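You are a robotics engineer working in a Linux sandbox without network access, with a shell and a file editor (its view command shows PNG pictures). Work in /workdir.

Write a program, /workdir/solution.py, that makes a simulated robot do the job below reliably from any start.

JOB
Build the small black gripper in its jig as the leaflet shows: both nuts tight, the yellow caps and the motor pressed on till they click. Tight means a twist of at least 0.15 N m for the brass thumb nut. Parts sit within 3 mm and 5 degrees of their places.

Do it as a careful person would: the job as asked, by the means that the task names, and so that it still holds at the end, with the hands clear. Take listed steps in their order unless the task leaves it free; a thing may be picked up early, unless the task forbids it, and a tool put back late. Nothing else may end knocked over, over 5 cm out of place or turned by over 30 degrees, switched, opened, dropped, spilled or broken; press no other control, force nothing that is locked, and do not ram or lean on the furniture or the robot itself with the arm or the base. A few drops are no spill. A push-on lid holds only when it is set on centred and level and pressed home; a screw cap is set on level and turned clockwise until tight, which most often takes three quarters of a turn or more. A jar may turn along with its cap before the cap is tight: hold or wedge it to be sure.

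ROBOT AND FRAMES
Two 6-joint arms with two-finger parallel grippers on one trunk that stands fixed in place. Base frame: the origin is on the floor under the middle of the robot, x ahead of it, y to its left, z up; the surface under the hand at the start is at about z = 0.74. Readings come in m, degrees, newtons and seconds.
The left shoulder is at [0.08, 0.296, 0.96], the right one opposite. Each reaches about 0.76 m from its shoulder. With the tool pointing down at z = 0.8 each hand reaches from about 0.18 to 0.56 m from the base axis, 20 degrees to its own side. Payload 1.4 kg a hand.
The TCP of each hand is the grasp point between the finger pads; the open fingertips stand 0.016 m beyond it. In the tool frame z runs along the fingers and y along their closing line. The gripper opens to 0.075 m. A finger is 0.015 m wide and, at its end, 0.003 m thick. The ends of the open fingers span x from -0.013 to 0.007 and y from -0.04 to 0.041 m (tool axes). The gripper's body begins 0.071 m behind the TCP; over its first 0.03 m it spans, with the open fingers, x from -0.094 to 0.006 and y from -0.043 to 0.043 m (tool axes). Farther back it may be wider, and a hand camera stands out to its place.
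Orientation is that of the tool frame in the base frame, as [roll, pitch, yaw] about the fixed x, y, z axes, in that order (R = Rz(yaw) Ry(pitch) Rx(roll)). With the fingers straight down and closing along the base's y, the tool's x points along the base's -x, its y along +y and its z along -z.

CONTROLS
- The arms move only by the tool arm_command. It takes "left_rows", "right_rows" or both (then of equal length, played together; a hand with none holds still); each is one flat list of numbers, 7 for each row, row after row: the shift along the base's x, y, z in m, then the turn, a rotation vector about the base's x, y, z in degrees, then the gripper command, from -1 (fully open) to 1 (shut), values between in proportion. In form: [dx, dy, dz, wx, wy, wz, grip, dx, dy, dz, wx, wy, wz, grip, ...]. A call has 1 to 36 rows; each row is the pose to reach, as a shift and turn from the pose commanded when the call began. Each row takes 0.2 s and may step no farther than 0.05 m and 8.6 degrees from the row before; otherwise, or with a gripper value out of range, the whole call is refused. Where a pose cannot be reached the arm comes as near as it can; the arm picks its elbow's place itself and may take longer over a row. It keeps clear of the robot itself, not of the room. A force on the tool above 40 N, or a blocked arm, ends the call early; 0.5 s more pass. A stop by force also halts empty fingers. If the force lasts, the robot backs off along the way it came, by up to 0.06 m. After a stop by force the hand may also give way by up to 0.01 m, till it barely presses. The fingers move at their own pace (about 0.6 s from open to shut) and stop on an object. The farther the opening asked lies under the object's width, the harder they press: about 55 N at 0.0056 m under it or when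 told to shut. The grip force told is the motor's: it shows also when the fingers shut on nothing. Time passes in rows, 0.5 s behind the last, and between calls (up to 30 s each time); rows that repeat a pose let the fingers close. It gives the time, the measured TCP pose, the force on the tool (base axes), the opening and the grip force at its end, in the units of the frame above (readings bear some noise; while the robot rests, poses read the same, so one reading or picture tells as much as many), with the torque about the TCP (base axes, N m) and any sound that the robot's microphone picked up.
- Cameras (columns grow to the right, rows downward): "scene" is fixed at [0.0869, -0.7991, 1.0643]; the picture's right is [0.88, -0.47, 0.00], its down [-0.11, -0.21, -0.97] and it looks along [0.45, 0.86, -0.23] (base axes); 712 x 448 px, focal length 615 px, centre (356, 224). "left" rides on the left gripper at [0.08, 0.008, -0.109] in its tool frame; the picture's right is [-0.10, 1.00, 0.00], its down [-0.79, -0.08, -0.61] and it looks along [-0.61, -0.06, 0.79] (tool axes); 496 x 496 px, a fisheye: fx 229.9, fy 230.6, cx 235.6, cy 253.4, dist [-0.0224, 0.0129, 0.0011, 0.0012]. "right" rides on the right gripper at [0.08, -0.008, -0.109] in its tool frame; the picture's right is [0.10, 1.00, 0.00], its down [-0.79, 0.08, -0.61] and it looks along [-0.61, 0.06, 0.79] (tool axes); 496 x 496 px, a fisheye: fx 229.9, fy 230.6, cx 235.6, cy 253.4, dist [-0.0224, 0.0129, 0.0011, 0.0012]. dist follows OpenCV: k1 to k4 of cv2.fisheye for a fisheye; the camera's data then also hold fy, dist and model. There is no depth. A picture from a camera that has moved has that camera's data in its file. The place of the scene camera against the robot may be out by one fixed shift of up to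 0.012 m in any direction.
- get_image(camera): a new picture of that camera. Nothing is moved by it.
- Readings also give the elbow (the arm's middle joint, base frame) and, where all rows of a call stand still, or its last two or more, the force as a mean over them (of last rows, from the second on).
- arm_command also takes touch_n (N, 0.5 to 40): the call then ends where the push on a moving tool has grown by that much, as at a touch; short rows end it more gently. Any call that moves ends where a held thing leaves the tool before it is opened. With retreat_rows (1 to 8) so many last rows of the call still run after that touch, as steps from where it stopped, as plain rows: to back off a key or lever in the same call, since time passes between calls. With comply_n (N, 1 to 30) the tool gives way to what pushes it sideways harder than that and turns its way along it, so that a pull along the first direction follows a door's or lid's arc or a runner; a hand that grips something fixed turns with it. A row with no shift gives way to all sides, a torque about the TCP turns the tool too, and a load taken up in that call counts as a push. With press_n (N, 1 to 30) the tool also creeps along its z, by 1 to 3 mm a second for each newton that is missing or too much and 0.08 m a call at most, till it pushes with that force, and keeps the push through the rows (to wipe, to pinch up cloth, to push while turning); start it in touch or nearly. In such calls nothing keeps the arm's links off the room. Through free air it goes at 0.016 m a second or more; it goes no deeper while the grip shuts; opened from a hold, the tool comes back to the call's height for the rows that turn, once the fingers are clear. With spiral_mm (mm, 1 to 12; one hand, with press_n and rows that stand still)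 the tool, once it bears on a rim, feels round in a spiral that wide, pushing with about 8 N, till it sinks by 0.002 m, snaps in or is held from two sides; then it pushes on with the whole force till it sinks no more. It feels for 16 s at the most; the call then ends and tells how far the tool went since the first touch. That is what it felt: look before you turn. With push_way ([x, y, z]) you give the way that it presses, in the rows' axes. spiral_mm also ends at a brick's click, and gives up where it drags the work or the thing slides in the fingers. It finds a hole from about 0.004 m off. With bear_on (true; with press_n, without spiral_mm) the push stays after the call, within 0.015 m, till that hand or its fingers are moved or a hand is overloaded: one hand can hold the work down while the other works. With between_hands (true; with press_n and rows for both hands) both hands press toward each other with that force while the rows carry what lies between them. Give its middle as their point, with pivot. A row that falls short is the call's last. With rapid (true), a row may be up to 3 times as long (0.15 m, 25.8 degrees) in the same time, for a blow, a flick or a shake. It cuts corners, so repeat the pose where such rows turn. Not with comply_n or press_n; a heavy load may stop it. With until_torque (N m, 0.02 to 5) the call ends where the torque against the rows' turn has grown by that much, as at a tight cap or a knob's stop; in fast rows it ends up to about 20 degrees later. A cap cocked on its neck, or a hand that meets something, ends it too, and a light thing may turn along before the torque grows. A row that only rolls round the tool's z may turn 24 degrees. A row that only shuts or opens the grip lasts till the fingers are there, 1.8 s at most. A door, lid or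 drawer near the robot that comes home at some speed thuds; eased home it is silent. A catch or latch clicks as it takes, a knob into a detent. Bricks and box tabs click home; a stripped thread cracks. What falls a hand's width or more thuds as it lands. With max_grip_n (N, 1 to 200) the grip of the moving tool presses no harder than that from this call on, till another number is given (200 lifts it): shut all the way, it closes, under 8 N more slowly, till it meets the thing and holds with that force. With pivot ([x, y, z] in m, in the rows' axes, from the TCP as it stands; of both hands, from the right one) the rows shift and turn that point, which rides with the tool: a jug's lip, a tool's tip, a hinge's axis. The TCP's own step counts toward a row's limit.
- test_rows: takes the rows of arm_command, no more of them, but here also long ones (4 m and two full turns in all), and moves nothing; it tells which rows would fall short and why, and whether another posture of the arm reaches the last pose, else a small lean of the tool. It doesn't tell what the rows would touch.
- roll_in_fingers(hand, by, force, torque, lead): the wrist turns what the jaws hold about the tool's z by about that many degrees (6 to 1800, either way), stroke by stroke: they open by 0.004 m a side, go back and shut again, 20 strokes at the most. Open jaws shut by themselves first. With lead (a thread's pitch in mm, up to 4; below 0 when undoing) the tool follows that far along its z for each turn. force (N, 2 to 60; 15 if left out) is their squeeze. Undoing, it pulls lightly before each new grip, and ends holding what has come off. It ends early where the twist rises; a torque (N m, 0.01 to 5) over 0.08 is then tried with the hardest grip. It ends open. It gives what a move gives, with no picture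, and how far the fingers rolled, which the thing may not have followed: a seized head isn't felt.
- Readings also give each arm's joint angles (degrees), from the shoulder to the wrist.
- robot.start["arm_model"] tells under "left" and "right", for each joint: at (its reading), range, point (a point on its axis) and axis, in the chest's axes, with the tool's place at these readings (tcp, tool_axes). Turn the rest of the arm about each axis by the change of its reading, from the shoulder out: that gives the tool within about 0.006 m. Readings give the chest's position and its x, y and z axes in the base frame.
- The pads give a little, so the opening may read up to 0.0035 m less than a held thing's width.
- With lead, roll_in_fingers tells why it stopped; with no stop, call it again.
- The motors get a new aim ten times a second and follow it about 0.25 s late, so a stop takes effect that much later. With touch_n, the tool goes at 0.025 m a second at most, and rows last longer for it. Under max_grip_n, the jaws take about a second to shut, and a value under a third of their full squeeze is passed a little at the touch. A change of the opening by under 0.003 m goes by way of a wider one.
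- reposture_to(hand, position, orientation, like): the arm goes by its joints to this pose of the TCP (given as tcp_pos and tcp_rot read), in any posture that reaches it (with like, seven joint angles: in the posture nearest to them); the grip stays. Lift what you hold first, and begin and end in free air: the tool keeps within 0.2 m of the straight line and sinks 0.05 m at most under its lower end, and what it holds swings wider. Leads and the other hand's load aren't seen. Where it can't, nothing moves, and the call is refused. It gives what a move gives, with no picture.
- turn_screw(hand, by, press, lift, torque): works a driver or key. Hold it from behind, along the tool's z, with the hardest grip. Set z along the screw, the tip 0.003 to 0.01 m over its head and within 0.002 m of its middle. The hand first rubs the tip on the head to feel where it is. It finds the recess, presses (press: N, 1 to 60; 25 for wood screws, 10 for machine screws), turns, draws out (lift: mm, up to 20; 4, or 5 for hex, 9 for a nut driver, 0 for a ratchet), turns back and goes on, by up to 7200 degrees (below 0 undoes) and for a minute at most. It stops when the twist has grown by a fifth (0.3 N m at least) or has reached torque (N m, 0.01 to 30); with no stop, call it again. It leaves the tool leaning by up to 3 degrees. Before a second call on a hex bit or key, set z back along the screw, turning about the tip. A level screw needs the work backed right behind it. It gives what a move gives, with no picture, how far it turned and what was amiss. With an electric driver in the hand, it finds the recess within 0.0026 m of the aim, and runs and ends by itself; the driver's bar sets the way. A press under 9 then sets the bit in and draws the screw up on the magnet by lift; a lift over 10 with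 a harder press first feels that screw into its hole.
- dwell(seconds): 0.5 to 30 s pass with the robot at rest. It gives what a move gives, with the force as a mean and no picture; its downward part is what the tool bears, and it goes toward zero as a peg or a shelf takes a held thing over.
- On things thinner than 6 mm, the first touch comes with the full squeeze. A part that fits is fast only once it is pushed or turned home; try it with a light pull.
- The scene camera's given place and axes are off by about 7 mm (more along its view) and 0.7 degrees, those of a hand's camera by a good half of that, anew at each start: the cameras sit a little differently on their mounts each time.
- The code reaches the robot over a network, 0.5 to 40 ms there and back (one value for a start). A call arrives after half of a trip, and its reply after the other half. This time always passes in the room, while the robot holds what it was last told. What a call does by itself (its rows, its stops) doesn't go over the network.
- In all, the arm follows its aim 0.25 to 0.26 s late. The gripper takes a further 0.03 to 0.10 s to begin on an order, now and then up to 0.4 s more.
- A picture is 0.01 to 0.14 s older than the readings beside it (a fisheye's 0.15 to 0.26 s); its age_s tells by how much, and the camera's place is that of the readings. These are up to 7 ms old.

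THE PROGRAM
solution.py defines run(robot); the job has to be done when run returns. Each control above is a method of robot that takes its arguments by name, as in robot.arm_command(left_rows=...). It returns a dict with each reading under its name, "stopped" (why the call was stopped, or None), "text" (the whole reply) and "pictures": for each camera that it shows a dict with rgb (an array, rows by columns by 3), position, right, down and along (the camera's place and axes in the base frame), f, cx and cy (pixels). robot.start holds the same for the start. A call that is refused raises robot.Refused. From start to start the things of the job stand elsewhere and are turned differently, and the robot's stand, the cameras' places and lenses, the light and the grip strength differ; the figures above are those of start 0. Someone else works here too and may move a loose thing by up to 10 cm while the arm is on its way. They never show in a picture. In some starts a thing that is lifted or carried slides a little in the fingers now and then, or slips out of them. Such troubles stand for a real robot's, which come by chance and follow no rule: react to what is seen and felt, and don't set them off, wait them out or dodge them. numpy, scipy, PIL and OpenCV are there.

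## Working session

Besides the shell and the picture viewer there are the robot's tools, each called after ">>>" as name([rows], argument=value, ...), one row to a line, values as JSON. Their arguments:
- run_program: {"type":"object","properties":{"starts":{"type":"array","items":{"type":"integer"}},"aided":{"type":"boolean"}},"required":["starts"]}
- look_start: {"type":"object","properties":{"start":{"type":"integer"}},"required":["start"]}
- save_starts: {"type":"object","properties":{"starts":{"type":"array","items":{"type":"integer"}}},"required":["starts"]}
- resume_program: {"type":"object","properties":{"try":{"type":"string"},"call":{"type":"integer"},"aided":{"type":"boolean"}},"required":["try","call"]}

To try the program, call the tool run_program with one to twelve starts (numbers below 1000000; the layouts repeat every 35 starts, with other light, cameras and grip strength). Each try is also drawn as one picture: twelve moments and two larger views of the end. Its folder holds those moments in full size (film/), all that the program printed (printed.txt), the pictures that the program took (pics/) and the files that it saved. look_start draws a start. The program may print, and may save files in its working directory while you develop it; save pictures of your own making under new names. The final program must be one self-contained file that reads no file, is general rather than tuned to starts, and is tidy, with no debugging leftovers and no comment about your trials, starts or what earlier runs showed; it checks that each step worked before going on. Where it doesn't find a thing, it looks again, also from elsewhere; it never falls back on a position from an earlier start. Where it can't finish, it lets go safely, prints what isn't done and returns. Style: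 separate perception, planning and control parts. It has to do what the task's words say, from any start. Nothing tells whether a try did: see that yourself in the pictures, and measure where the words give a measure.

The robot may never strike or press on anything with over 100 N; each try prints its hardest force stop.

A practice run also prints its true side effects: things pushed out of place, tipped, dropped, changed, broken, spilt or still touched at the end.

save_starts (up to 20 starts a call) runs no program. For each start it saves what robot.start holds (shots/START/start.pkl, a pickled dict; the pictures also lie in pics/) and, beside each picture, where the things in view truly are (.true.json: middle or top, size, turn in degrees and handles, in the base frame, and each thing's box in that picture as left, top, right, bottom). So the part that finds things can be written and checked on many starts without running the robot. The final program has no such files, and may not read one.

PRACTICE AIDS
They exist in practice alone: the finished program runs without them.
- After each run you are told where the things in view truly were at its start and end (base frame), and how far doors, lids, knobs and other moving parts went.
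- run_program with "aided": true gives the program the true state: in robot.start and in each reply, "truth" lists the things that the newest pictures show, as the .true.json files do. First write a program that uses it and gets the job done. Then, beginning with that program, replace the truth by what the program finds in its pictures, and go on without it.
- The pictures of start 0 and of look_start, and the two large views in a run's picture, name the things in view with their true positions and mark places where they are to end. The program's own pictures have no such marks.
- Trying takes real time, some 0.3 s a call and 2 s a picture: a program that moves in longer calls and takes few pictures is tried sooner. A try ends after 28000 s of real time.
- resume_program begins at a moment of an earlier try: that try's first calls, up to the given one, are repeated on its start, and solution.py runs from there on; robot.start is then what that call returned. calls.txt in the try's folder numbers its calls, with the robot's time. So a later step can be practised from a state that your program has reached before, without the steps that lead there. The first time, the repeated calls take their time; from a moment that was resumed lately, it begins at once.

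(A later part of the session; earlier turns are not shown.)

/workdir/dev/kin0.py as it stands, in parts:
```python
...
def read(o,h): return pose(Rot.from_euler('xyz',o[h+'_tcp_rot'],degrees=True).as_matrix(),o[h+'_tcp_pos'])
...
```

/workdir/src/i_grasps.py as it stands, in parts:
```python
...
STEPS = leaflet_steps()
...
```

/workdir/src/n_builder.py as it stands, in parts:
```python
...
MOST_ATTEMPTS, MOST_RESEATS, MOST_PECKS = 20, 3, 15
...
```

```bash
cd /workdir; ls; wc -l src/*.py; cat src/n_builder.py
```

```text
dev
old
pics
runs
shots
solution.py
src
start0
   106 src/a_geometry.py
   228 src/b_shape.py
    97 src/c_arm.py
   187 src/c_things.py
   199 src/d_vision.py
   141 src/e_calibrate.py
   191 src/f_detect.py
   137 src/g_bench.py
    92 src/h_terrain.py
   305 src/i_grasps.py
    76 src/j_routes.py
   158 src/m_rig.py
   656 src/n_builder.py
  2573 total
# ======================================================================================
# Control: doing the job
# ======================================================================================

TIGHT_TWIST = 0.38
MOST_DRIFT = 4.7 * MM
FAINT_SCORE = 0.3
RISKY_COST = 20
FREE_TURNS, MOST_TURNS = 4.5, 10
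MOST_ATTEMPTS, MOST_RESEATS, MOST_PECKS = 20, 3, 15


class Hunch:
    """How likely a seat lies off where it was seen: ahead, aside, and turned (all in mm)."""

    def __init__(self, spread):
        self.offsets = lattice(*[(4 * size, 0.5) if size > 0.1 else None for size in spread])
        self.belief = (1 + length(self.offsets / spread) ** 2 / 4) ** -3.5

    def best(self):
        return self.offsets[self.belief.argmax()]

    def rule_out(self, offset):
        self.belief *= 1 - 0.8 * np.exp(-0.5 * length((self.offsets - offset) / (1.3, 1.0, 1.0)) ** 2)


class Load:
    """A part in a hand: where it sits in the fingers, and where against the hand's reckoned pose."""

    def __init__(self, transfer, in_hand, doubt):
        part, grasp = transfer.part, transfer.grasp
        self.part, self.grasp, self.hand, self.doubt = part, grasp, grasp.hand, doubt
        self.refuge = part.place if part.on_table else transfer.goal
        self.pivot = pose(PAD_POINT, tool_rotation(0, grasp.tilt).T)
        settled = self.slip(in_hand) * (1, 0, 1, 0, 1, grasp.round)
        self.in_hand = self.reckoned = self.pivot @ nudged(np.eye(4), settled) @ inverse(grasp.tool @ self.pivot)

    def slip(self, in_hand):
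        """How the part sits against the plan: ahead, aside and up, and turned about these."""
        return difference(inverse(self.pivot) @ in_hand @ self.grasp.tool @ self.pivot, np.eye(4))

    def seen_in(self, view, ahead, up, pitch):
        """The part's pose in the hand as the view shows it, and its score, given how far off it may be (mm, degrees)."""
        hand = view.camera @ inverse(view.arm.mount())
        yaw = 0.01 if self.part.kind.period == 0 else 4 if self.grasp.round else 0.8
        spread = np.array([ahead, 0.5, up, 0.4, pitch, yaw]) * UNITS
        seen = fit_thing(view, Freedom(Thing(self.part.kind, hand @ self.in_hand), spread, hand @ self.pivot))
        return inverse(hand) @ seen.place, seen.score

    def watch(self, view):
        """The part's pose in the hand after a carry, in which it may have slid."""
        slid, slid_score = self.seen_in(view, 1.5, 4, 3)
        held, held_score = self.seen_in(view, 1.2, self.doubt, 1.3)
        DEBUG("held", self.slip(held) / U, held_score, self.slip(slid) / U, slid_score)
        pixels = [view.project(apply(inverse(view.arm.mount()) @ place, self.part.kind.shape.middle)) for place in (slid, held)]
        if slid_score < held_score + 0.08 or length(pixels[0] - pixels[1]) < 3.5:
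            return held
        DEBUG("NOTE", "slid")
        self.in_hand, self.doubt = slid, 1.5
        return slid

    def tool_for(self, place, height):
        return raised(place, height) @ inverse(self.reckoned)


class Builder:
    """Keeps track of where everything is, and works through the leaflet."""

    def __init__(self, robot):
        self.rig = Rig(robot)
        self.arms = self.rig.arms
        self.jig, self.table, self.surroundings = None, None, None
        self.loose, self.lost, self.built, self.load = [], [], {}, None

    def things(self, without=None):
        return [thing for thing in (self.jig, *self.built.values(), *self.loose) if thing is not without]

    def terrain(self, without=None):
        return Terrain(self.surroundings, self.things(without))

    def missing(self):
        """How many more parts of each kind the job needs than are known."""
        return collections.Counter(step.kind for step in STEPS.values()) - collections.Counter(thing.kind.upright for thing in self.things())

    def look_round(self, variant):
        views = []
        for poses in survey_poses(self.arms, variant):
            self.rig.follow({hand: [tool] for hand, tool in poses.items()})
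            views += [self.rig.look(hand) for hand in HANDS]
        return views

    def survey(self):
        """Finds the jig, the arms' errors, the parts, and whatever else stands on the table."""
        rig, views, close_ups = self.rig, [], []
        for variant in range(3):
            views += self.look_round(variant)
            place = calibrate(self.arms, views)
            if place is not None:
                break
        else:
            raise GivenUp("the jig is nowhere to be seen")
        self.jig = Thing(JIG, place)
        for hand, arm in self.arms.items():
            rig.follow({OTHER[hand]: [rest_pose(self.arms[OTHER[hand]])]})
            for tool in calibration_poses(arm, self.jig):
                rig.follow({hand: [tool]})
                close_ups.append(rig.look(hand))
        refined = calibrate(self.arms, views + close_ups, place)
        self.jig.place = place if refined is None else refined
        self.loose = find_parts(views, WHOLE_TABLE, self.missing(), [self.jig])
        self.table, self.surroundings = survey_surroundings(views, Terrain.COARSE, self.things())

    def limb(self, hand):
        return cKDTree(limb_points(self.arms[hand], self.rig.tool(hand)))

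    def travel(self, hand, goal, load=None):
        """Moves the hand to the goal by a free way."""
        rig, terrain = self.rig, self.terrain(load and load.part)
        points = hand_points(round(max(rig.grip[hand], rig.opening(hand)) / MM))
        if load:
            points = np.vstack([points, apply(load.in_hand, load.part.kind.shape.sole[::3])])
        route = plan_route(self.arms[hand], terrain, rig.tool(hand), goal, points, self.limb(OTHER[hand]))
        if not route:
            raise Setback("there is no free way")
        rig.lag[hand] = np.zeros(6)
        rig.follow({hand: route}, 0.7 if load else 1.0)

    def park(self, hand):
        rest = rest_pose(self.arms[hand])
        self.rig.grip[hand] = FULL_OPENING
        if length(self.rig.tool(hand)[:3, 3] - rest[:3, 3]) > 0.02:
            self.travel(hand, rest)

    def look_from(self, hand, tools):
        """Yields a view from each of the poses to which there is a free way."""
        self.park(OTHER[hand])
        self.rig.grip[hand] = FULL_OPENING
        for tool in tools:
            try:
                self.travel(hand, tool)
            except Setback:
                continue
            yield self.rig.look(hand)

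    def nearest_hand(self, point):
        return min(HANDS, key=lambda hand: length(point - self.arms[hand].base))

    def close_ups(self, point):
        hand = self.nearest_hand(point)
        return list(self.look_from(hand, close_up_poses(self.arms[hand], point)))

    def seek_on_table(self, kind, views, grid):
        """Yields the parts of the kind that the views show on any of their sides, each made sure of from nearby."""
        for found in find_parts(views, grid, dict.fromkeys(sides_of(kind), 1), self.things()):
            if self.table[Terrain.COARSE.cells(found.middle)]:
                part = fit_any_side(found, nearest_views(views + self.close_ups(found.middle), found.middle, 3) or views[:1])
                DEBUG("search", found.score, part.middle / MM, part.score, part.kind.rest[2, :3], TRUE(part))
                if part.score > 0.33:
                    yield part

    def seek_on_work(self, kind):
        """Yields the part of the kind that lies on the work, if one shows there."""
        terrain, things = self.terrain(), self.things()
        views = [view for hand, arm in self.arms.items() for view in self.look_from(hand, search_poses(arm, self.jig.middle))]
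        for view in views:
            fit_work(view, self.jig, [], things)
        seats = [(kind, (self.jig.place @ step.seat)[None]) for step in STEPS.values() if step.kind is kind and step.label not in self.built]
        patches = [terrain.rests_near(kind, self.jig.middle[:2] + Terrain.PATCH * steps) for steps in lattice((1, 1), (1, 1))]
        found = max((fit for rests in [seats] + patches for fit in fits_on_work(views, rests, things)), key=merit, default=None)
        if found:
            close_ups = self.close_ups(found.middle)
            for view in close_ups:
                fit_work(view, self.jig, [], things + [found])
            part = fit_freely(found, close_ups + views, things)
            DEBUG("onwork", found.score, part.middle / MM, part.score, part.kind.rest[2, :3], tilt_of(part.place) / DEG, TRUE(part))
            if part.score > max(least_score(kind), 0.33):
                yield part

    def search_near(self, part):
        """Looks for a lost part round the place where it last was, and then everywhere."""
        hand, kind = self.nearest_hand(part.middle), part.kind.upright
        views = list(self.look_from(hand, search_poses(self.arms[hand], part.middle)))
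        for found in self.seek_on_table(kind, views, Grid.around(part.middle, 0.2)):
            if found.score > 0.48:
                self.loose.append(found)
                return
        self.search_table(0, kind)

    def search_table(self, variant, kind):
        """Looks for all loose parts anew, and with special care for one of the kind."""
        for hand in HANDS:
            self.park(hand)
        views, self.loose = self.look_round(variant), []
        self.loose = [part for part in find_parts(views, WHOLE_TABLE, self.missing(), self.things())
                      if part.kind is not kind or part.score > FAINT_SCORE]
        if self.missing()[kind]:
            self.loose += sorted([*self.seek_on_table(kind, views, WHOLE_TABLE), *self.seek_on_work(kind)], key=merit)[-1:]
        self.table, self.surroundings = survey_surroundings(views, Terrain.COARSE, self.things())
        DEBUG("NOTE", "resurvey", len(self.missing()))

    def touch_table(self, hand, tool):
        """Lowers the finger tips from just above the pose until they touch. Returns the height that they read."""
        for depth in (4 * MM, 9 * MM):
            error = self.rig.ease(hand, raised(tool, -depth), 0.08)
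            DEBUG("touch", error / U)
            if error[2] < -2.5 * MM:
                break
        self.rig.relax(hand)
        return apply(self.rig.tool(hand), FINGER_TIP)[:, 2].min()

    def spot(self, part, view, depth):
        """Notes where a close view shows a part on the table, and makes sure that the plan for it still holds."""
        seen = find_again(part, view, self.things(part), depth)
        change = difference(seen.place, part.place)
        DEBUG("hover", (change / U)[[0, 1, 2, 5]], seen.score)
        if seen.score < FAINT_SCORE:
            raise Lost("the part is no longer where it was")
        part.place = seen.place
        if length(change[:2]) > 12 * MM or abs(change[5]) > 20 * DEG:
            raise Moved("the part lies otherwise than it did")

    def reach_on_table(self, part, grasp):
        """Brings the fingers round a part on the table. Returns its pose, and how sure its height is (mm)."""
        rig, hand = self.rig, grasp.hand
        view, can_touch = rig.look(hand), grasp.tilt <= FLATTEST_TILT
        self.spot(part, view, 0.7 * MM if can_touch else 3 * MM)
        place = part.place
        terrain, lowest = self.terrain(), raised(place @ grasp.tool, -grasp.level)
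        openings = [opening for opening in (grasp.opening(ROOMY), grasp.opening(2 * ROOMY)) if can_touch
                    and (grasp.level < 4 * MM or terrain.clearance(lowest[None], hand_points(round(opening / MM)))[0] > 1)]
        rig.grip[hand] = openings[0] if openings else grasp.opening(ROOMY)
        target = lowest if openings else place @ grasp.tool
        for height, speed, learn in ((0.022, 0.3, 0.6), (0.008, 0.12, 0.4)):
            rig.ease(hand, raised(target, height), speed, learn)
        if openings:
            floor = self.touch_table(hand, target)
            place = fit_level(part.kind, raised(place, floor - place[2, 3]), [view], 4 * MM, 0.05 * MM, 0.1).place
            DEBUG("floor", (floor - TABLE) / MM, difference(place @ grasp.tool, rig.tool(hand)) / U)
        if grasp.level:
            rig.settle(hand, place @ grasp.tool)
        elif length(difference(place @ grasp.tool, rig.tool(hand))[:2]) > 2.5 * MM:
            rig.ease(hand, raised(place @ grasp.tool, 0.006), 0.08, 0.5)
            place = raised(place, self.touch_table(hand, place @ grasp.tool) - place[2, 3])
        return place, 0.4 if openings else 1.5

    def reach_on_work(self, part, grasp):
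        """Brings the fingers round a part that rests on other things. Returns as reach_on_table does."""
        rig, hand = self.rig, grasp.hand
        view, others = rig.look(hand), [self.jig, *self.built.values()]
        fit_work(view, self.jig, [], [part, *others])
        seen = fit_thing(view, Freedom(part, np.array([1, 1, 1, 2, 2, 2]) * UNITS), others)
        DEBUG("perched", difference(seen.place, part.place) / U, seen.score, TRUE(seen))
        if seen.score < FAINT_SCORE:
            raise Lost("the part is no longer where it was")
        place = view.reckoned_camera() @ inverse(view.camera) @ seen.place
        rig.grip[hand] = grasp.opening(CRAMPED)
        rig.ease(hand, place @ raised(grasp.tool, 0.03), 0.3, 0.6)
        for height in (0.018, 0):
            rig.settle(hand, place @ raised(grasp.tool, height))
        return place, 1.5

    def pick(self, transfer):
        rig, part, grasp, hand = self.rig, transfer.part, transfer.grasp, transfer.grasp.hand
        part.place = transfer.source
        self.park(OTHER[hand])
        rig.grip[hand] = FULL_OPENING
        self.travel(hand, raised(part.place @ grasp.tool, HOVER))
        place, doubt = self.reach_on_table(part, grasp) if part.on_table else self.reach_on_work(part, grasp)
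        rig.set_grip(hand, 0.0)
        if not grasp.width - 3 * MM < rig.opening(hand) < grasp.span + 1.5 * MM:
            DEBUG("shut", rig.opening(hand) / MM)
            self.let_go(hand, min(rig.opening(hand) + RELEASE, FULL_OPENING))
            raise Lost("the fingers missed the part")
        load = self.load = Load(transfer, inverse(rig.tool(hand)) @ place, doubt)
        before = load.slip(load.in_hand)  # dev
        load.in_hand, _ = load.seen_in(rig.look(hand), 1.5, doubt, 0.5)
        load.reckoned = load.in_hand
        DEBUG("shut", rig.opening(hand) / MM, before / U, load.slip(load.in_hand) / U, _, TRUE(Thing(part.kind, rig.tool(hand) @ load.in_hand)))
        if part.on_table:
            rig.ease(hand, raised(place @ grasp.tool, HOVER), 0.3)
        else:
            self.draw_off(hand)
< truncated lines 306-379 >
...       return self.gap(load, goal)[2]

    def feel_on(self, step, load, turn):
        """Pecks at the seat until the part goes over its pins, with a new look now and then. Returns the seat as felt."""
        rig, hand, rim = self.rig, load.hand, step.kind.shape.radius
        goal, bite = self.inspect(step, load) @ turn, step.depth - (4 * MM if step.depth > 10 * MM else 3 * MM)
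        keyed = step.kind.period >= np.pi
        hunch = Hunch((1.5 + 1.5 * (load.grasp.tilt > 42 * DEG), 1.1 if step.kind is PAD else 0.8, 0.6 if keyed else 0.1))
        axes = rot_z(yaw_of(rig.tool(hand) @ load.pivot))
        for count in range(MOST_PECKS):
            offset = hunch.best()
            shift = np.r_[axes[:, :2] @ offset[:2], 0, 0, offset[2] / rim] * MM
            if count:
                rig.ease(hand, load.tool_for(nudged(goal, shift), step.depth + 0.018), 0.12)
            rig.ease(hand, load.tool_for(nudged(goal, shift), step.depth + 0.009), 0.07, 0.3 if count else 0.5)
            if count % 5 == 0:
                goal = self.inspect(step, load) @ turn
            rig.ease(hand, load.tool_for(nudged(goal, shift), step.depth + 0.003), 0.04)
            height = self.stir(load, nudged(goal, shift), bite, 1.5, 1.5 * MM, 0.7 * MM / rim * keyed, 9)
            DEBUG("peck", offset, (axes.T @ self.gap(load, goal)[:3]) / MM)
            if height < bite:
                return nudged(goal, self.gap(load, goal) * (1, 1, 0, 0, 0, keyed))
            hunch.rule_out(offset)
        raise Setback("the part does not go on")

    def push_home(self, step, load, goal):
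        """Works the part down its pins. Returns whether it has arrived."""
        clicks = step.kind in (CAP, MOTOR)
        for force in (1.5, 3, 5, 8):
            if clicks and self.rig.has_heard("snap"):
                break
            turn = 1.5 * MM / step.kind.shape.radius if force > 2 else 0
            height = self.stir(load, nudged(goal, self.gap(load, goal) * (0.7, 0.7, 0, 0, 0, 0.7)), -MM, force, MM, turn, 10)
            if length(self.gap(load, goal)[:2]) > MOST_DRIFT and not self.rig.has_heard("snap"):
                raise Setback("the part has gone down beside its pins")
            if not clicks and height < 2 * MM:
                break
        return self.rig.has_heard("snap") if clicks else height < 4.5 * MM

    def draw_off(self, hand):
        """Lifts the held part gently off whatever it has gone over."""
        rig = self.rig
        rig.relax(hand)
        start = rig.tool(hand)
        rig.lift(hand, start, 0.02, 0.04)
        rig.lift(hand, start, HOVER, 0.2)

    def insert(self, step, load, drawn):
        """Sets the held part on at its drawn seat and lets it go."""
        rig, hand = self.rig, load.hand
        self.travel(hand, load.tool_for(drawn, HOVER), load)
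        rig.ease(hand, load.tool_for(drawn, step.depth + 0.018), 0.2, 0.6)
        rig.heard.clear()
        felt = self.feel_on(step, load, inverse(self.jig.place @ step.seat) @ drawn)
        if not self.push_home(step, load, felt):
            raise Setback("the part does not go down")
        if step.kind is NUT:
            self.start_thread(load, felt)
        elif step.kind is PAD:
            self.stir(load, drawn, MM, 0.0, MM, 0, 8)  # takes the finger to the middle of its play
        self.let_go(hand, load.grasp.opening(RELEASE))
        load.part.place = drawn

    def check_seat(self, step, part, hand):
        """Looks at a part that has been set on, and notes where it is. Returns the verdict of fit_seated.

        Where the part does not show, it is looked at from other sides too.
        """
        turn = inverse(self.jig.place @ step.seat) @ part.place
        for view in itertools.chain([self.rig.look(hand)], self.look_from(hand, close_up_poses(self.arms[hand], part.middle))):
            seat = self.find_seat(step, view, [part]) @ turn
            seen, verdict = fit_seated(view, part.kind, seat, {self.jig, *self.built.values()} - {part})
            DEBUG("seated", difference(seen.place, seat) / U, seen.score, verdict, step.label, TRUE(Thing(step.kind, seat)))
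            if verdict != "unseen":
                break
        if verdict == "askew":
            part.place = seen.place
        return verdict

    def review(self):
        """Makes sure that the parts which nothing holds down are still in their seats. Returns whether all are."""
        for label, part in reversed(list(self.built.items())):
            if is_exposed(label, self.built) and self.check_seat(STEPS[label], part, self.nearest_hand(self.jig.middle)) == "unseen":
                self.note(STEPS[label], "the part has come out of its seat")
                self.lost.append(self.built.pop(label))
        return not self.lost

    def swing(self, grasp, places, force=0.0):
        """Carries the hand round with the nut's poses, bearing down with the force. Returns the twist on it."""
        hand, axis = grasp.hand, places[0][:3, 3]
        arm = self.arms[hand]
        aims = [joints + arm.strain(joints, axis, -force * UP) for joints in arm.joints_for(places @ grasp.tool)]
        self.rig.play({hand: self.rig.paced(hand, aims, 1.1)})
        return self.rig.twist(hand, axis)

    def start_thread(self, load, goal):
        """Gives the nut a first turn before it is let go."""
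        felt = pose((self.rig.tool(load.hand) @ inverse(load.grasp.tool))[:3, 3])
        for places in free_strokes(self.arms, self.terrain(load.part), load.grasp, felt):
            turns = np.array([wrapped(yaw_of(goal) - yaw_of(place)) for place in places])
            if ((turns > 0) & (turns < 15 * DEG)).any():
                self.swing(load.grasp, places[(turns > 0) & (turns < 45 * DEG)], 1.5)

    def stroke(self, grasp, places, pace):
        """Turns the nut through the poses, so many at a time. Returns whether it has become tight."""
        rig, hand = self.rig, grasp.hand
        done, twist = 1, 0.0
        seen = []  # dev
        rig.set_grip(hand, 0.0)
        try:
            if abs(rig.opening(hand) - grasp.width) > 4 * MM:
                raise Setback("the fingers missed the nut")
            while done < len(places) and twist < TIGHT_TWIST:
                count = 1 if twist > TIGHT_TWIST / 2 else pace
                twist = self.swing(grasp, places[done:done + count], 1.0)
                seen.append(round(twist * 100))  # dev
                done += count
            DEBUG("turn", *seen, rig.opening(hand) / MM, (difference(rig.tool(hand) @ inverse(grasp.tool), places[0]) / U)[:3])
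        finally:
            rig.set_grip(hand, grasp.opening(NUT_SPARE))
        return twist >= TIGHT_TWIST

    def reach_nut(self, step, part):
        """Brings the open fingers round a nut on its stud. Returns the grasp, and the nut's poses in a stroke."""
        rig, halfway = self.rig, pose(-THREAD / 2 * UP)
        grasp, places = plan_stroke(self.arms, self.terrain(part), self.jig.place @ step.seat @ halfway)
        if len(places) < 7:
            raise GivenUp("there is no room to turn the nut")
        hand, middle = grasp.hand, len(places) // 2
        DEBUG("stroke", hand, grasp.tilt / DEG, len(places) * 7 - 7)
        self.park(OTHER[hand])
        rig.grip[hand] = FULL_OPENING
        self.travel(hand, raised(places[middle] @ grasp.tool, HOVER))
        view = rig.look(hand)
        seat = self.find_seat(step, view, [part])
        places[:, :3, 3] = (view.reckoned_camera() @ inverse(view.camera) @ seat @ halfway)[:3, 3]
        rig.grip[hand] = grasp.opening(NUT_SPARE)
        for height, speed in ((0.025, 0.3), (0, 0.12)):
            rig.ease(hand, raised(places[middle] @ grasp.tool, height), speed)
        self.swing(grasp, places[middle::-1])
        return grasp, places

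    def screw_down(self, step, part):
        """Runs the nut down stroke by stroke, feeling for the twist more often as it nears the cover.

        Returns whether the nut is tight and down.
        """
        turns = 0.0
        for _ in range(3):
            try:
                grasp, places = self.reach_nut(step, part)
                while turns < MOST_TURNS and not self.stroke(grasp, places, 7 if turns < FREE_TURNS else 2):
                    turns += (len(places) - 1) * STROKE_STEP / (2 * np.pi)
                    self.swing(grasp, places[::-1])
            except Setback as setback:
                self.note(step, setback)
                continue
            finally:
                self.lift_hands()
            if turns >= MOST_TURNS:
                break
            DEBUG("NOTE", "tight %.1f" % turns)
            part.place = raised(self.jig.place @ step.seat, -THREAD)
            if self.check_seat(step, part, grasp.hand) == "right" or turns > FREE_TURNS:
                return True
        if 1 < turns < MOST_TURNS:
            raise GivenUp("the nut does not run down")
        return False

    def lift_hands(self):
        for hand in HANDS:
            if self.rig.tool(hand)[2, 3] < TABLE + 0.09:
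                self.draw_off(hand)

    def recover(self):
        """Clears up after a setback: lifts the hands, and puts down what is held."""
        self.lift_hands()
        if self.load:
            self.set_down(self.load, self.load.refuge)

    def lose(self, part):
        """Notes that a part has to be looked for; one that fell is sought under the hand."""
        if self.load:
            part.place, self.load = flat_pose(*self.rig.tool(self.load.hand)[:2, 3], TABLE), None
        if part in self.loose:
            self.loose.remove(part)
            self.lost.append(part)

    def choose_move(self, step, failed, surveys):
        """The next carry for the step, or else a push. Parts that are lost or out of reach are looked for first."""
        while self.lost:
            self.search_near(self.lost.pop())
        while True:
            parts = [part for part in self.loose if part.kind.upright is step.kind]
            transfers = [plan_transfer(self.arms, self.terrain(part), self.table, part, self.jig.place @ step.seat, failed)
                         for part in [part for part in parts if not part.on_table] or parts]
            move = min(filter(None, transfers), key=lambda transfer: transfer.cost, default=None)
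            if not move or move.cost > RISKY_COST:
                shoves = (plan_shove(self.arms, self.terrain(part), self.terrain(), self.table, part) for part in parts)
                move = next(filter(None, shoves), move)
            if move:
                return move
            if not surveys:
                raise GivenUp(f"there is no {step.kind.name} " + ("within reach" if parts else "to be seen"))
            self.search_table(surveys.pop(), step.kind)

    def carry(self, step, transfer):
        """Makes the transfer. Returns whether the part has gone on at its seat."""
        DEBUG("==", step.label, transfer.grasp.hand, transfer.grasp.width / MM, transfer.grasp.tilt / DEG, transfer.final, transfer.cost)
        load = self.pick(transfer)
        if transfer.final:
            self.insert(step, load, transfer.goal)
        else:
            self.set_down(load, transfer.goal)
            if not transfer.part.on_table:
                self.lose(transfer.part)  # it has been turned over, and settles in its own way
        return transfer.final

    def finish(self, step, transfer, last_chance):
        """Checks a part that has gone on, and tightens it if it is a nut. Returns whether it may stay."""
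        part = transfer.part
        if step.kind in (CAP, MOTOR):
            return True
        verdict = self.check_seat(step, part, transfer.grasp.hand)
        if step.kind is NUT and self.screw_down(step, part):
            return True
        if verdict == "unseen":
            raise Lost("the part has not stayed in its seat")
        return step.kind is not NUT and (verdict == "right" or last_chance)

    @staticmethod
    def note(step, setback):
        print(f"{step.label}: {setback}")
        DEBUG("setback", setback)

    def do_step(self, step):
        """Brings a part to the step's seat, and tries again after setbacks. Breaks off if an earlier part has come out."""
        failed, surveys, seatings, move = [], [0, 2, 1], 0, None
        upset, doubtful = False, step.kind is COVER
        for _ in range(MOST_ATTEMPTS):
            try:
                if upset:
                    self.recover()
                upset, move = False, self.choose_move(step, failed, surveys)
                if isinstance(move, Shove):
                    self.shove(move)
                    continue
                if doubtful and move.final and not self.review():
                    return
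                if self.carry(step, move):
                    seatings += 1
                    if self.finish(step, move, seatings > MOST_RESEATS):
                        self.loose.remove(move.part)
                        self.built[step.label] = Thing(step.kind, raised(self.jig.place @ step.seat, -THREAD * (step.kind is NUT)))
                        return
                    DEBUG("NOTE", "reseat")
            except Setback as setback:
                self.note(step, setback)
                upset = doubtful = True
                if isinstance(setback, Lost):
                    self.lose(move.part)
                    SAVE(self, "lost", step.label)
                elif isinstance(move, Transfer) and not isinstance(setback, Moved):
                    failed.append(move.grasp)
        raise GivenUp("too many attempts have failed")

    def build(self):
        """Works through the leaflet, and goes back to any step whose part has come out again."""
        for _ in range(len(STEPS) + MOST_REPAIRS):
            to_do = [step for step in STEPS.values() if step.label not in self.built]
            if to_do:
                self.do_step(to_do[0])
                SAVE(self, to_do[0].label)
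            elif self.review():
                return
        raise GivenUp("parts keep coming out of their seats")

    def withdraw(self):
        """Puts down what is held, if need be right where it is, and takes both hands clear."""
        with contextlib.suppress(Setback):
            self.recover()
        with contextlib.suppress(Setback):
            if self.load:
                place = self.rig.tool(self.load.hand) @ self.load.reckoned
                self.lower(self.load, raised(place, self.terrain(self.load.part).level_under(self.load.part.kind, place) - place[2, 3]))
        for hand in HANDS:
            with contextlib.suppress(Setback):
                self.park(hand)


def run(robot):
    cv2.setNumThreads(1)
    builder = Builder(robot)
    try:
        builder.survey()
        builder.build()
        print("The gripper is built.")
    except (GivenUp, Setback) as reason:
        print(f"Stopped, because {reason}. Not done:", ", ".join(label for label in STEPS if label not in builder.built))
    if builder.table is not None:
        builder.withdraw()
```

```bash
cd /workdir; sed -n 304,382p src/n_builder.py; cat dev/x3.py; cat dev/harness.py; cat dev/build.py
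```

```text
        self.lose(part)

    def find_seat(self, step, view, hidden_by=()):
        labels = sorted({"body", *(base for base, _ in step.anchors)} & set(self.built))
        bases = fit_work(view, self.jig, [self.built[label] for label in labels], [*self.built.values(), *hidden_by])
        return seat_on(step, self.jig, dict(zip(labels, bases)))

    def inspect(self, step, load):
        """Looks where the part is in the hand, and the hand against the work. Returns the seat."""
        view, tool = self.rig.look(load.hand), self.rig.tool(load.hand)
        in_hand = load.watch(view)
        seat = self.find_seat(step, view, [Thing(step.kind, tool @ in_hand)])
        load.reckoned = inverse(tool) @ view.camera @ inverse(view.arm.mount()) @ in_hand
        DEBUG("watch", load.slip(in_hand) / U, TRUE(Thing(step.kind, tool @ in_hand)), "seat", (difference(inverse(self.jig.place) @ seat, step.seat) / U)[[0, 1, 5]], "cam", difference(tool @ load.reckoned, tool @ in_hand)[:3] / MM)
        return seat

    def set_down(self, load, place):
        self.travel(load.hand, load.tool_for(place, HOVER), load)
        self.lower(load, place)

    def lower(self, load, place):
        rig, hand = self.rig, load.hand
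        rig.ease(hand, load.tool_for(place, 0.012), 0.25, 0.6)
        rig.ease(hand, load.tool_for(place, -0.004), 0.08)
        DEBUG("set", self.gap(load, place) / U, rig.opening(hand) / MM)
        self.let_go(hand, load.grasp.opening(RELEASE))
        load.part.place = place

    def let_go(self, hand, opening):
        """Opens the fingers with the arm at ease, and lifts them clear."""
        rig = self.rig
        rig.relax(hand)
        self.load, start = None, rig.tool(hand)
        rig.set_grip(hand, opening)
        rig.lift(hand, start, 0.015, 0.1)
        rig.lift(hand, start, HOVER, 0.3)

    def gap(self, load, goal):
        """How far the held part is from the goal."""
        return difference(self.rig.tool(load.hand) @ load.reckoned, goal)

    def stir(self, load, goal, height, force, radius, turn, rows):
        """Lowers the part to the height and pushes with the force, while working it round in a spiral."""
        rig, hand = self.rig, load.hand
        swells, phases = np.r_[np.linspace(0.15, 1, rows - 2), 0.5, 0][:, None], 0.95 * np.arange(rows)
        ways = np.c_[np.cos(phases), np.sin(phases), np.zeros(rows)]
        steps = swells * np.c_[radius * ways, turn * np.sin(0.6 * phases)[:, None] * UP]
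        aims = rig.aim_for(hand, np.array([load.tool_for(nudged(goal, step), height) for step in steps]))
        forces = force * np.minimum(np.arange(1, rows + 1) / 3, 1)[:, None] * (0.5 * np.minimum(swells * radius / (2 * MM), 1) * ways - UP)
        strain = self.arms[hand].strain(rig.joints[hand], goal[:3, 3], forces)
        rig.play({hand: np.vstack([rig.paced(hand, aims[-1:], 0.05), aims + strain])})
        DEBUG("stir", height / MM, force, radius / MM, self.gap(load, goal) / U)
        return self.gap(load, goal)[2]

    def feel_on(self, step, load, turn):
        """Pecks at the seat until the part goes over its pins, with a new look now and then. Returns the seat as felt."""
        rig, hand, rim = self.rig, load.hand, step.kind.shape.radius
        goal, bite = self.inspect(step, load) @ turn, step.depth - (4 * MM if step.depth > 10 * MM else 3 * MM)
        keyed = step.kind.period >= np.pi
        hunch = Hunch((1.5 + 1.5 * (load.grasp.tilt > 42 * DEG), 1.1 if step.kind is PAD else 0.8, 0.6 if keyed else 0.1))
        axes = rot_z(yaw_of(rig.tool(hand) @ load.pivot))
        for count in range(MOST_PECKS):
            offset = hunch.best()
            shift = np.r_[axes[:, :2] @ offset[:2], 0, 0, offset[2] / rim] * MM
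            if count:
                rig.ease(hand, load.tool_for(nudged(goal, shift), step.depth + 0.018), 0.12)
            rig.ease(hand, load.tool_for(nudged(goal, shift), step.depth + 0.009), 0.07, 0.3 if count else 0.5)
            if count % 5 == 0:
                goal = self.inspect(step, load) @ turn
            rig.ease(hand, load.tool_for(nudged(goal, shift), step.depth + 0.003), 0.04)
            height = self.stir(load, nudged(goal, shift), bite, 1.5, 1.5 * MM, 0.7 * MM / rim * keyed, 9)
            DEBUG("peck", offset, (axes.T @ self.gap(load, goal)[:3]) / MM)
            if height < bite:
                return nudged(goal, self.gap(load, goal) * (1, 1, 0, 0, 0, keyed))
            hunch.rule_out(offset)
        raise Setback("the part does not go on")

    def push_home(self, step, load, goal):
        """Works the part down its pins. Returns whether it has arrived."""
DROPS = {"body": 1, "left gear link": 1, "right gear link": 2, "cover": 2, "motor": 1}
UNTIL = {}
def experiment(b, *extra):
    real = Builder.insert; rng = np.random.default_rng(int(b.jig.place[0, 3] * 1e6))
    keep = rng.choice(list(DROPS), 3, replace=False, p=[.12, .16, .22, .3, .2]); DROPS.update({k: int(k in keep) for k in DROPS})
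    def insert(self, step, load, drawn):
        if step.label in UNTIL: raise GivenUp("end of test")
        if DROPS.get(step.label):
            DROPS[step.label] -= 1
            way = (load.part.place[:3, 3] - drawn[:3, 3]) * (1, 1, 0); off = unit(way) * rng.uniform(0, 0.09)
            self.travel(load.hand, load.tool_for(pose(off) @ drawn, HOVER), load)
            self.rig.set_grip(load.hand, min(load.grasp.width + 0.02, FULL_OPENING)); DEBUG("NOTE DROP", off / MM)
            raise Lost("dropped")
        real(self, step, load, drawn)
    Builder.insert = insert
    try:
        if extra: b.recover()
        b.build(); DEBUG("NOTE", "DONE")
    finally: b.withdraw()

# ---- development harness (not part of the final program) ----
import pickle as _pk, time as _time, os as _os, glob as _glob, json as _json, traceback as _tb
np.set_printoptions(precision=1, suppress=True, linewidth=220, floatmode='fixed')
U = np.r_[[MM] * 3, [DEG] * 3]
_log = None; _rec = None
def DEBUG(*a, **k):
    if a: print('%3d' % _rec.n, *[('%.2f' % v if isinstance(v, float) else v) for v in a], file=_log, flush=True)
    if 'fit' in k:
        v, sights, x = k['fit']
        if _ov.get('n') != _rec.n:
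            _ov.update(n=_rec.n, L=[])
        _ov['L'].append(np.vstack([s.project(x) for s in sights] + [np.zeros((0, 2))]))
        if len(sights) == 1 and sights[0].shape is not JIG.shape: _ov.update(c=v.project(apply(sights[0].pose_of(x), sights[0].shape.middle)), sc=3 if sights[0].shape.radius < 0.04 else 2)
        c, sc = _ov.get('c', (240, 240)), _ov.get('sc', 2)
        M = np.array([[-sc, 0, 190 + sc * c[0]], [0, -sc, 120 + sc * c[1]]], float)
        im = cv2.warpAffine(v.rgb[..., ::-1], M, (380, 260), flags=cv2.INTER_CUBIC); im = (255 * (im / 255.) ** 0.7).astype('u1'); raw = im.copy()
        for P, col in zip(_ov['L'], ((255, 0, 255), (255, 255, 0), (0, 255, 0), (0, 0, 255))):
            for q in P @ M[:, :2].T + M[:, 2]: cv2.circle(im, tuple(np.round(q * 8).astype(int)), 3, col, -1, cv2.LINE_AA, 3)
        cv2.imwrite('fit%04d.jpg' % _rec.n, np.hstack([raw, im]), [cv2.IMWRITE_JPEG_QUALITY, 93])
_ov = {}
def TRUE(thing):
    T = _rec.last.get('truth') or []
    T = T.get('things', []) if isinstance(T, dict) else T
    T = [t for t in T if thing.kind.upright.name.split()[-1] in t['name'].split()[-1]]
    if not T: return ''
    t = min(T, key=lambda t: length(np.array(t['centre']) - thing.middle))
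    return 'TRUE %s' % np.r_[(t['centre'] - thing.middle) / MM, wrapped(t['yaw'] - yaw_of(thing.place) / DEG, thing.kind.period / DEG or 360), t.get('tilt', 0)]
class _P(_pk.Pickler):
    def persistent_id(s, o):
        if isinstance(o, Kind): return ('kind', o.name)
        if isinstance(o, ToppledKind): return ('side', o.upright.name, o.rest[2, :3].tolist())
        if isinstance(o, _Rec): return ('robot', 0)
        if isinstance(o, type) and globals().get(o.__name__) is o and o.__module__ == Kind.__module__: return ('class', o.__name__)
class _Un(_pk.Unpickler):
    def persistent_load(s, p):
        if p[0] == 'robot': return _rec
        if p[0] == 'class': return globals()[p[1]]
        k = [k for k in globals().values() if isinstance(k, Kind) and k.name == p[1]][0]
        return k if p[0] == 'kind' else max(sides_of(k), key=lambda s: s.rest[2, :3] @ p[2])
class _Rec:
    def __init__(s, robot):
        s._r = robot; s.start = robot.start; s.Refused = robot.Refused; s.n = 0; s.last = robot.start
        s._f = open('calls.pkl', 'wb'); _pk.dump(('start', {}, robot.start), s._f)
    def __getattr__(s, name):
        if name.startswith('_'): raise AttributeError(name)
        def call(**k):
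            o = getattr(s._r, name)(**k); s.n += 1
            _pk.dump((name, k, o), s._f); s._f.flush(); s.last = o
            if name != 'get_image':
                extra = [l for l in o['text'].split('\n') if not l.startswith(('left_', 'right_', 'chest', 'time', 'stops so far')) and 'joints allow' not in l]
                if extra: DEBUG('   [t=%.0f]' % o.get('time_s', 0), ' | '.join(extra)[:400])
            return o
        return call
def _key(o): return '%s_%s' % ('_'.join('%.3f' % v for v in o['left_tcp_pos']), '_'.join('%.3f' % v for v in o['right_tcp_pos']))
def SAVE(b, tag, *extra):
    if 'time_s' not in _rec.last: b.rig.reading = _rec.dwell(seconds=0.5)
    o = _rec.last
    with open('state%04d.pkl' % _rec.n, 'wb') as f: _P(f).dump((_rec.n, b, extra))
    with open('/workdir/runs/index.txt', 'a') as f: print(_os.path.abspath('state%04d.pkl' % _rec.n), *o['left_tcp_pos'], *o['right_tcp_pos'], o['time_s'] * 1e-4, file=f)
    DEBUG('SAVED', tag, 't=%.0f' % o['time_s'])
def run(robot):
    global _log, _rec
    cv2.setNumThreads(1); t = _time.time(); _log = open('log.txt', 'w'); _rec = _Rec(robot); o = robot.start
    try:
        if o['time_s'] > 0:
            rows = [l.split() for l in open('/workdir/runs/index.txt')][::-1]
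            gap, f = min((length(np.array(r[1:], float) - np.r_[o['left_tcp_pos'], o['right_tcp_pos'], o['time_s'] * 1e-4]), r[0]) for r in rows)
            if 'STATE' in globals(): gap, f = 1, STATE
            _rec.n, b, extra = _Un(open(f, 'rb')).load(); DEBUG('resumed', f, gap * 1000); b.rig.heard = []
            if gap > 0.0015:
                b.rig.reading = o; _rec.n += 1000
                for h in HANDS: b.rig.aim[h] = b.rig._read_pose(h); b.rig.joints[h] = b.arms[h].backward(b.rig.aim[h])
            for l, t_ in b.built.items(): t_.place = b.jig.place @ STEPS[l].seat
        else:
            b, extra = Builder(_rec), (); b.survey(); SAVE(b, 'survey')
        experiment(b, *extra)
    except Exception:
        DEBUG(_tb.format_exc()); print(_tb.format_exc()[-90:])
    print('real %.0f cpu %.0f' % (_time.time() - t, _time.process_time()))
import glob,sys,re
s=''.join(open(f).read() for f in sorted(glob.glob('/workdir/src/*.py'),key=lambda f:f.replace('c_arm','c_u')))
for extra in sys.argv[1:]: s+=open(f'/workdir/dev/{extra}.py').read()
if not sys.argv[1:]: s=''.join(l for l in s.splitlines(True) if not re.match(r'\s*(DEBUG|SAVE)\(',l) and not l.rstrip().endswith('# dev'))
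compile(s,'s','exec');open('/workdir/solution.py','w').write(s.rstrip()+'\n')
```

```bash
cd /workdir; cat dev/t_fake.py; cat src/m_rig.py
```

```text
exec(open('/workdir/dev/load.py').read())
def fit_level(k,p,*a,**o): return Thing(k,p)
def SAVE(*a):pass
def TRUE(*a):return ''
def fit_work(v,j,bases,o): return bases
def fit_thing(v,f,o=()): return f.thing
rng=np.random.default_rng(int(time.time()))
def fit_seated(v,k,s,o): return Thing(k,s),"right" if rng.random()>RESEAT else "askew"
_pick=Builder.pick
def pick(s,tr):
    s.rig.opening=lambda h:max(s.rig.grip[h],tr.grasp.width if h==tr.grasp.hand else 0);return _pick(s,tr)
Builder.pick=pick
Builder.search_near=lambda s,p:(s.loose.append(p),print(" near",p.kind.name,end=";"))
_sd=Builder.screw_down
def sd(s,*a):
    global RESEAT
    s.rig.opening=lambda h:max(s.rig.grip[h],.023);r,RESEAT=RESEAT,0;ok=_sd(s,*a);RESEAT=r;return ok
Builder.screw_down=sd
Rig.has_heard=lambda s,w:w=='snap'
Rig.twist=lambda s,h,p:0.5
def DEBUG(*a,**k):
    global last
    if a and a[0]=='==': last=a
    if a and (a[0]=='setback' or a[0]=='==' and a[-1]>9 or a[0]=='stroke' and a[-1]<100): print('  ',*[round(x,1) if isinstance(x,float) else x for x in a[1:]],end=';')
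RESEAT=float(sys.argv[2])
for n in sys.argv[3:]:
    b=Builder(Fake(0));t0=time.time()
    if '_' in n: s=state(n,1);b.jig,b.loose,b.table,b.surroundings=s.jig,s.loose,s.table,s.surroundings;arms=s.arms
    else:
        arms,views,jig,P=survey(int(n));b.jig,b.loose=jig,P;b.table,b.surroundings=survey_surroundings(views[:12],Terrain.COARSE,P+[jig])
    for h in HANDS: b.arms[h].errors=arms[h].errors
    for p in b.loose:
        if rng.random()<float(sys.argv[1]):
            room=b.terrain(p).room(b.table)
            for _ in range(50):
                d=rot_z(rng.uniform(0,7))@(rng.uniform(.03,.1),0,0);m=p.middle+d
                if room[Terrain.COARSE.cells(m)]>p.kind.shape.radius+.01 and m[0]>.21 and min(length((m-a.base)[:2]) for a in arms.values())<.68: p.place=pose(d)@p.place;break
    print(n,end=':')
    try:
        b.build()
        b.withdraw()
    except Exception as e: print(' FAIL',repr(e),last,end='')
    print(' sim %.0f cpu %.0f'%(b.rig.robot.t,time.time()-t0),flush=True)
# ======================================================================================
# Control: moving the arms
# ======================================================================================


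class Setback(Exception):
    """A step did not work out this time."""


class Lost(Setback):
    """A part is not where it was thought to be."""


class Moved(Setback):
    """A part has been found elsewhere, so that the plan for it no longer holds."""


class GivenUp(Exception):
    """The job cannot be finished."""


def within_reach(joints):
    if not np.isfinite(joints).all():
        raise Setback("a pose is out of reach")
    return joints


class Rig:
    """The robot's two arms, driven in true poses."""

    ROW_SHIFT, ROW_TURN = 0.04, 7.5 * DEG
    FRICTION = np.array([0.13, 0.42, 0.17, 0.14, 0.17, 0.18]) * DEG
    JITTER = np.array([0.12, 0.6, 1.5, 1.5, 0.5, 0.5]) * DEG

    def __init__(self, robot):
        self.robot, self.reading = robot, robot.start
        self.arms = {hand: Arm(hand, robot.start["chest position"]) for hand in HANDS}
        self.aim = {hand: self._read_pose(hand) for hand in HANDS}
        self.joints = {hand: self.arms[hand].backward(self.aim[hand]) for hand in HANDS}
        self.trend = {hand: np.zeros(6) for hand in HANDS}
        self.grip = {hand: FULL_OPENING for hand in HANDS}
        self.lag = {hand: np.zeros(6) for hand in HANDS}
        self.heard = []

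    def _read_pose(self, hand):
        turn = Rotation.from_euler("xyz", self.reading[hand + "_tcp_rot"], degrees=True)
        return pose(self.reading[hand + "_tcp_pos"], turn.as_matrix())

    def tool(self, hand):
        return self.arms[hand].tool(self.joints[hand], self.trend[hand])

    def opening(self, hand):
        return self.reading[hand + "_gripper_width"]

    def twist(self, hand, point):
        """The torque on the tool about the vertical through the point."""
        lever = self.tool(hand)[:3, 3] - point
        return self.reading[hand + "_moment"][2] + np.cross(lever, self.reading[hand + "_wrist_force"])[2]

    def has_heard(self, sound):
        return any(sound in line for line in self.heard)

    def _note(self, reading):
        self.reading = reading
        for hand, arm in self.arms.items():
            joints = arm.backward(self._read_pose(hand))
            self.trend[hand] = np.clip(self.trend[hand] + (joints - self.joints[hand]) / (0.25 * DEG), -1, 1)
            self.joints[hand] = joints
        self.heard += [line for line in reading["text"].splitlines() if line.startswith("heard")]

    def look(self, hand):
        """A picture of the hand's camera. It is older than the readings, so the arm first has to come to rest."""
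        for _ in range(4):
            before = self.tool(hand)
            self._note(self.robot.dwell(seconds=0.5))
            if length(difference(self.tool(hand), before)[:3]) < 2 * MM:
                break
        picture = self.robot.get_image(camera=hand)["pictures"][hand]
        return View(picture, self.arms[hand], self.joints[hand], self.trend[hand], self.opening(hand))

    def play(self, routes):
        """Sends routes of motor angles, one row each. Returns False if the robot cut them short."""
        count = max(len(route) for route in routes.values())
        for first in range(0, count, 36):
            rows, aims = {}, {}
            for hand, route in routes.items():
                poses = [self.arms[hand].forward(route[min(i, len(route) - 1)]) for i in range(first, min(first + 36, count))]
                steps = np.array([difference(aim, self.aim[hand]) for aim in poses]) / (1, 1, 1, DEG, DEG, DEG)
                grips = np.full(len(poses), 1 - 2 * self.grip[hand] / FULL_OPENING)
                rows[hand + "_rows"], aims[hand] = np.c_[steps.round(7), grips].ravel().tolist(), poses[-1]
            try:
                self._note(self.robot.arm_command(**rows))
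            except self.robot.Refused as refusal:
                raise Setback("the robot refused a move") from refusal
            if self.reading["stopped"] or "out of reach" in self.reading["text"]:
                self.aim.update({hand: self._read_pose(hand) for hand in routes})
                if "left the tool" in self.reading["text"]:
                    raise Lost("the part slipped out of the fingers")
                return False
            self.aim.update(aims)
        return True

    def paced(self, hand, waypoints, speed=1.0):
        """Rows that run through the motor angles from the present aim, easing in and out."""
        arm = self.arms[hand]
        corners = within_reach([arm.backward(self.aim[hand]), *waypoints])
        path = np.vstack([np.linspace(start, end, int(abs(end - start).max() / (3 * DEG)) + 2)[:-1]
                          for start, end in zip(corners, corners[1:])] + [corners[-1]])
        poses = [arm.forward(joints) for joints in path]
        steps = np.array([difference(after, before) for before, after in zip(poses, poses[1:])])
        times = np.maximum(length(steps[:, :3]) / self.ROW_SHIFT, length(steps[:, 3:]) / self.ROW_TURN) / speed
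        times = np.r_[0, np.cumsum(times + 1e-9)]
        rates = np.r_[0.5, np.ones(max(0, int(np.ceil(times[-1] - 1.3)))), 0.6, 0.2] if times[-1] > 0.4 else np.ones(1)
        moments = np.cumsum(rates) / rates.sum() * times[-1]
        return np.stack([np.interp(moments, times, angles) for angles in path.T], 1)

    def follow(self, waypoints, speed=1.0, rest=1):
        """Moves each hand through its true poses and lets it come to rest."""
        routes = {hand: self.paced(hand, self.arms[hand].joints_for(np.array(poses)), speed)
                  for hand, poses in waypoints.items()}
        if not self.play({hand: np.vstack([route] + [route[-1]] * rest) for hand, route in routes.items()}):
            raise Setback("a move was cut short")

    def aim_for(self, hand, goals):
        """The motor angles to ask for, given the joints' friction and how they lately lagged."""
        joints = self.arms[hand].joints_for(goals) + self.trend[hand] * self.arms[hand].errors[17:]
        return within_reach(joints) + self.lag[hand] + self.FRICTION * np.tanh((joints - self.joints[hand]) / self.JITTER)

    def ease(self, hand, goal, speed, learn=0.0):
        """A fine move to a true pose. Returns the step that is left; learn tells how much to note it."""
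        if self.play({hand: self.paced(hand, [self.aim_for(hand, goal)], speed)}):
            wanted, reached = self.arms[hand].joints_for(np.array([goal, self.tool(hand)]))
            self.lag[hand] += learn * np.nan_to_num((wanted - reached) / max(1, abs(wanted - reached).max() / (2 * DEG)))
        return difference(goal, self.tool(hand))

    def lift(self, hand, start, height, speed):
        """Goes straight up from the start by the height, or as far as the arm reaches."""
        tools = np.array([raised(start, share * height) for share in (0.25, 0.5, 0.75, 1)])
        for tool in tools[self.arms[hand].leeway(tools) > 0][-1:]:
            self.ease(hand, tool, speed)

    def settle(self, hand, goal):
        """Creeps up on a true pose against the joints' friction."""
        for _ in range(4):
            error = self.ease(hand, goal, 0.08, 0.5)
            if abs(error[2]) < 0.8 * MM and length(error[:2]) < 2 * MM:
                break

    def relax(self, hand):
        """Takes the strain out of the arm, leaving it where it is."""
        self.play({hand: self.paced(hand, [self.joints[hand]], 0.4)})

    def set_grip(self, hand, opening):
        """Opens or shuts the fingers, with the arm at ease where it is."""
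        self.grip[hand] = opening
        self.play({hand: [self.joints[hand]] * 4})
```

```bash
cd /workdir; python - <<'E'
p='src/n_builder.py';s=open(p).read()
s=s.replace("MOST_ATTEMPTS, MOST_RESEATS, MOST_PECKS = 20, 3, 15","MOST_ATTEMPTS, MOST_RESEATS, MOST_REPAIRS, MOST_PECKS = 20, 3, 8, 15")
s=s.replace('''        print(f"Stopped, because {reason}. Not done:", ", ".join(label for label in STEPS if label not in builder.built))''','''        left = [label for label in STEPS if label not in builder.built]
        print(f"Stopped, because {reason}. Not done: {', '.join(left) or 'the last check'}.")''')
open(p,'w').write(s)
E
sed -n 280,305p src/n_builder.py; timeout 560 python dev/t_fake.py 0 0.1 032_start32 032_start30
```

```text
            rig.ease(hand, raised(place @ grasp.tool, HOVER), 0.3)
        else:
            self.draw_off(hand)
        return load

    def shove(self, shove):
        """Pushes a part across the table with the shut fingers."""
        rig, hand, part = self.rig, shove.hand, shove.part
        DEBUG("== shove", hand, 0.0, 180 - tilt_of(shove.start) / DEG, shove.way / MM)
        self.park(OTHER[hand])
        rig.set_grip(hand, 0.0)
        self.travel(hand, raised(shove.start, HOVER))
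        before = part.middle
        self.spot(part, rig.look(hand), 0.7 * MM)
        start = pose(part.middle - before) @ shove.start
        for height, speed, learn in ((0.022, 0.3, 0.6), (0.008, 0.12, 0.4)):
            rig.ease(hand, raised(start, height), speed, learn)
        self.touch_table(hand, start)
        start[2, 3] = rig.tool(hand)[2, 3]
        for share in np.linspace(0.2, 1, 5):
            rig.ease(hand, pose(share * shove.way) @ start, 0.1, 0.5)
            DEBUG("push", difference(rig.tool(hand), pose(share * shove.way) @ start) / U, rig.reading[hand + "_wrist_force"])
        self.draw_off(hand)
        part.place = pose(shove.shift) @ part.place
        self.lose(part)

032_start32: near idler link;   right idler link right 5.8 50.0 False 9.2; sim 1120 cpu 7
032_start30: sim 1116 cpu 6
```

```bash
cd /workdir; python dev/build.py x3 harness; cp -r src old/src_034
```

```text
(no output)
```

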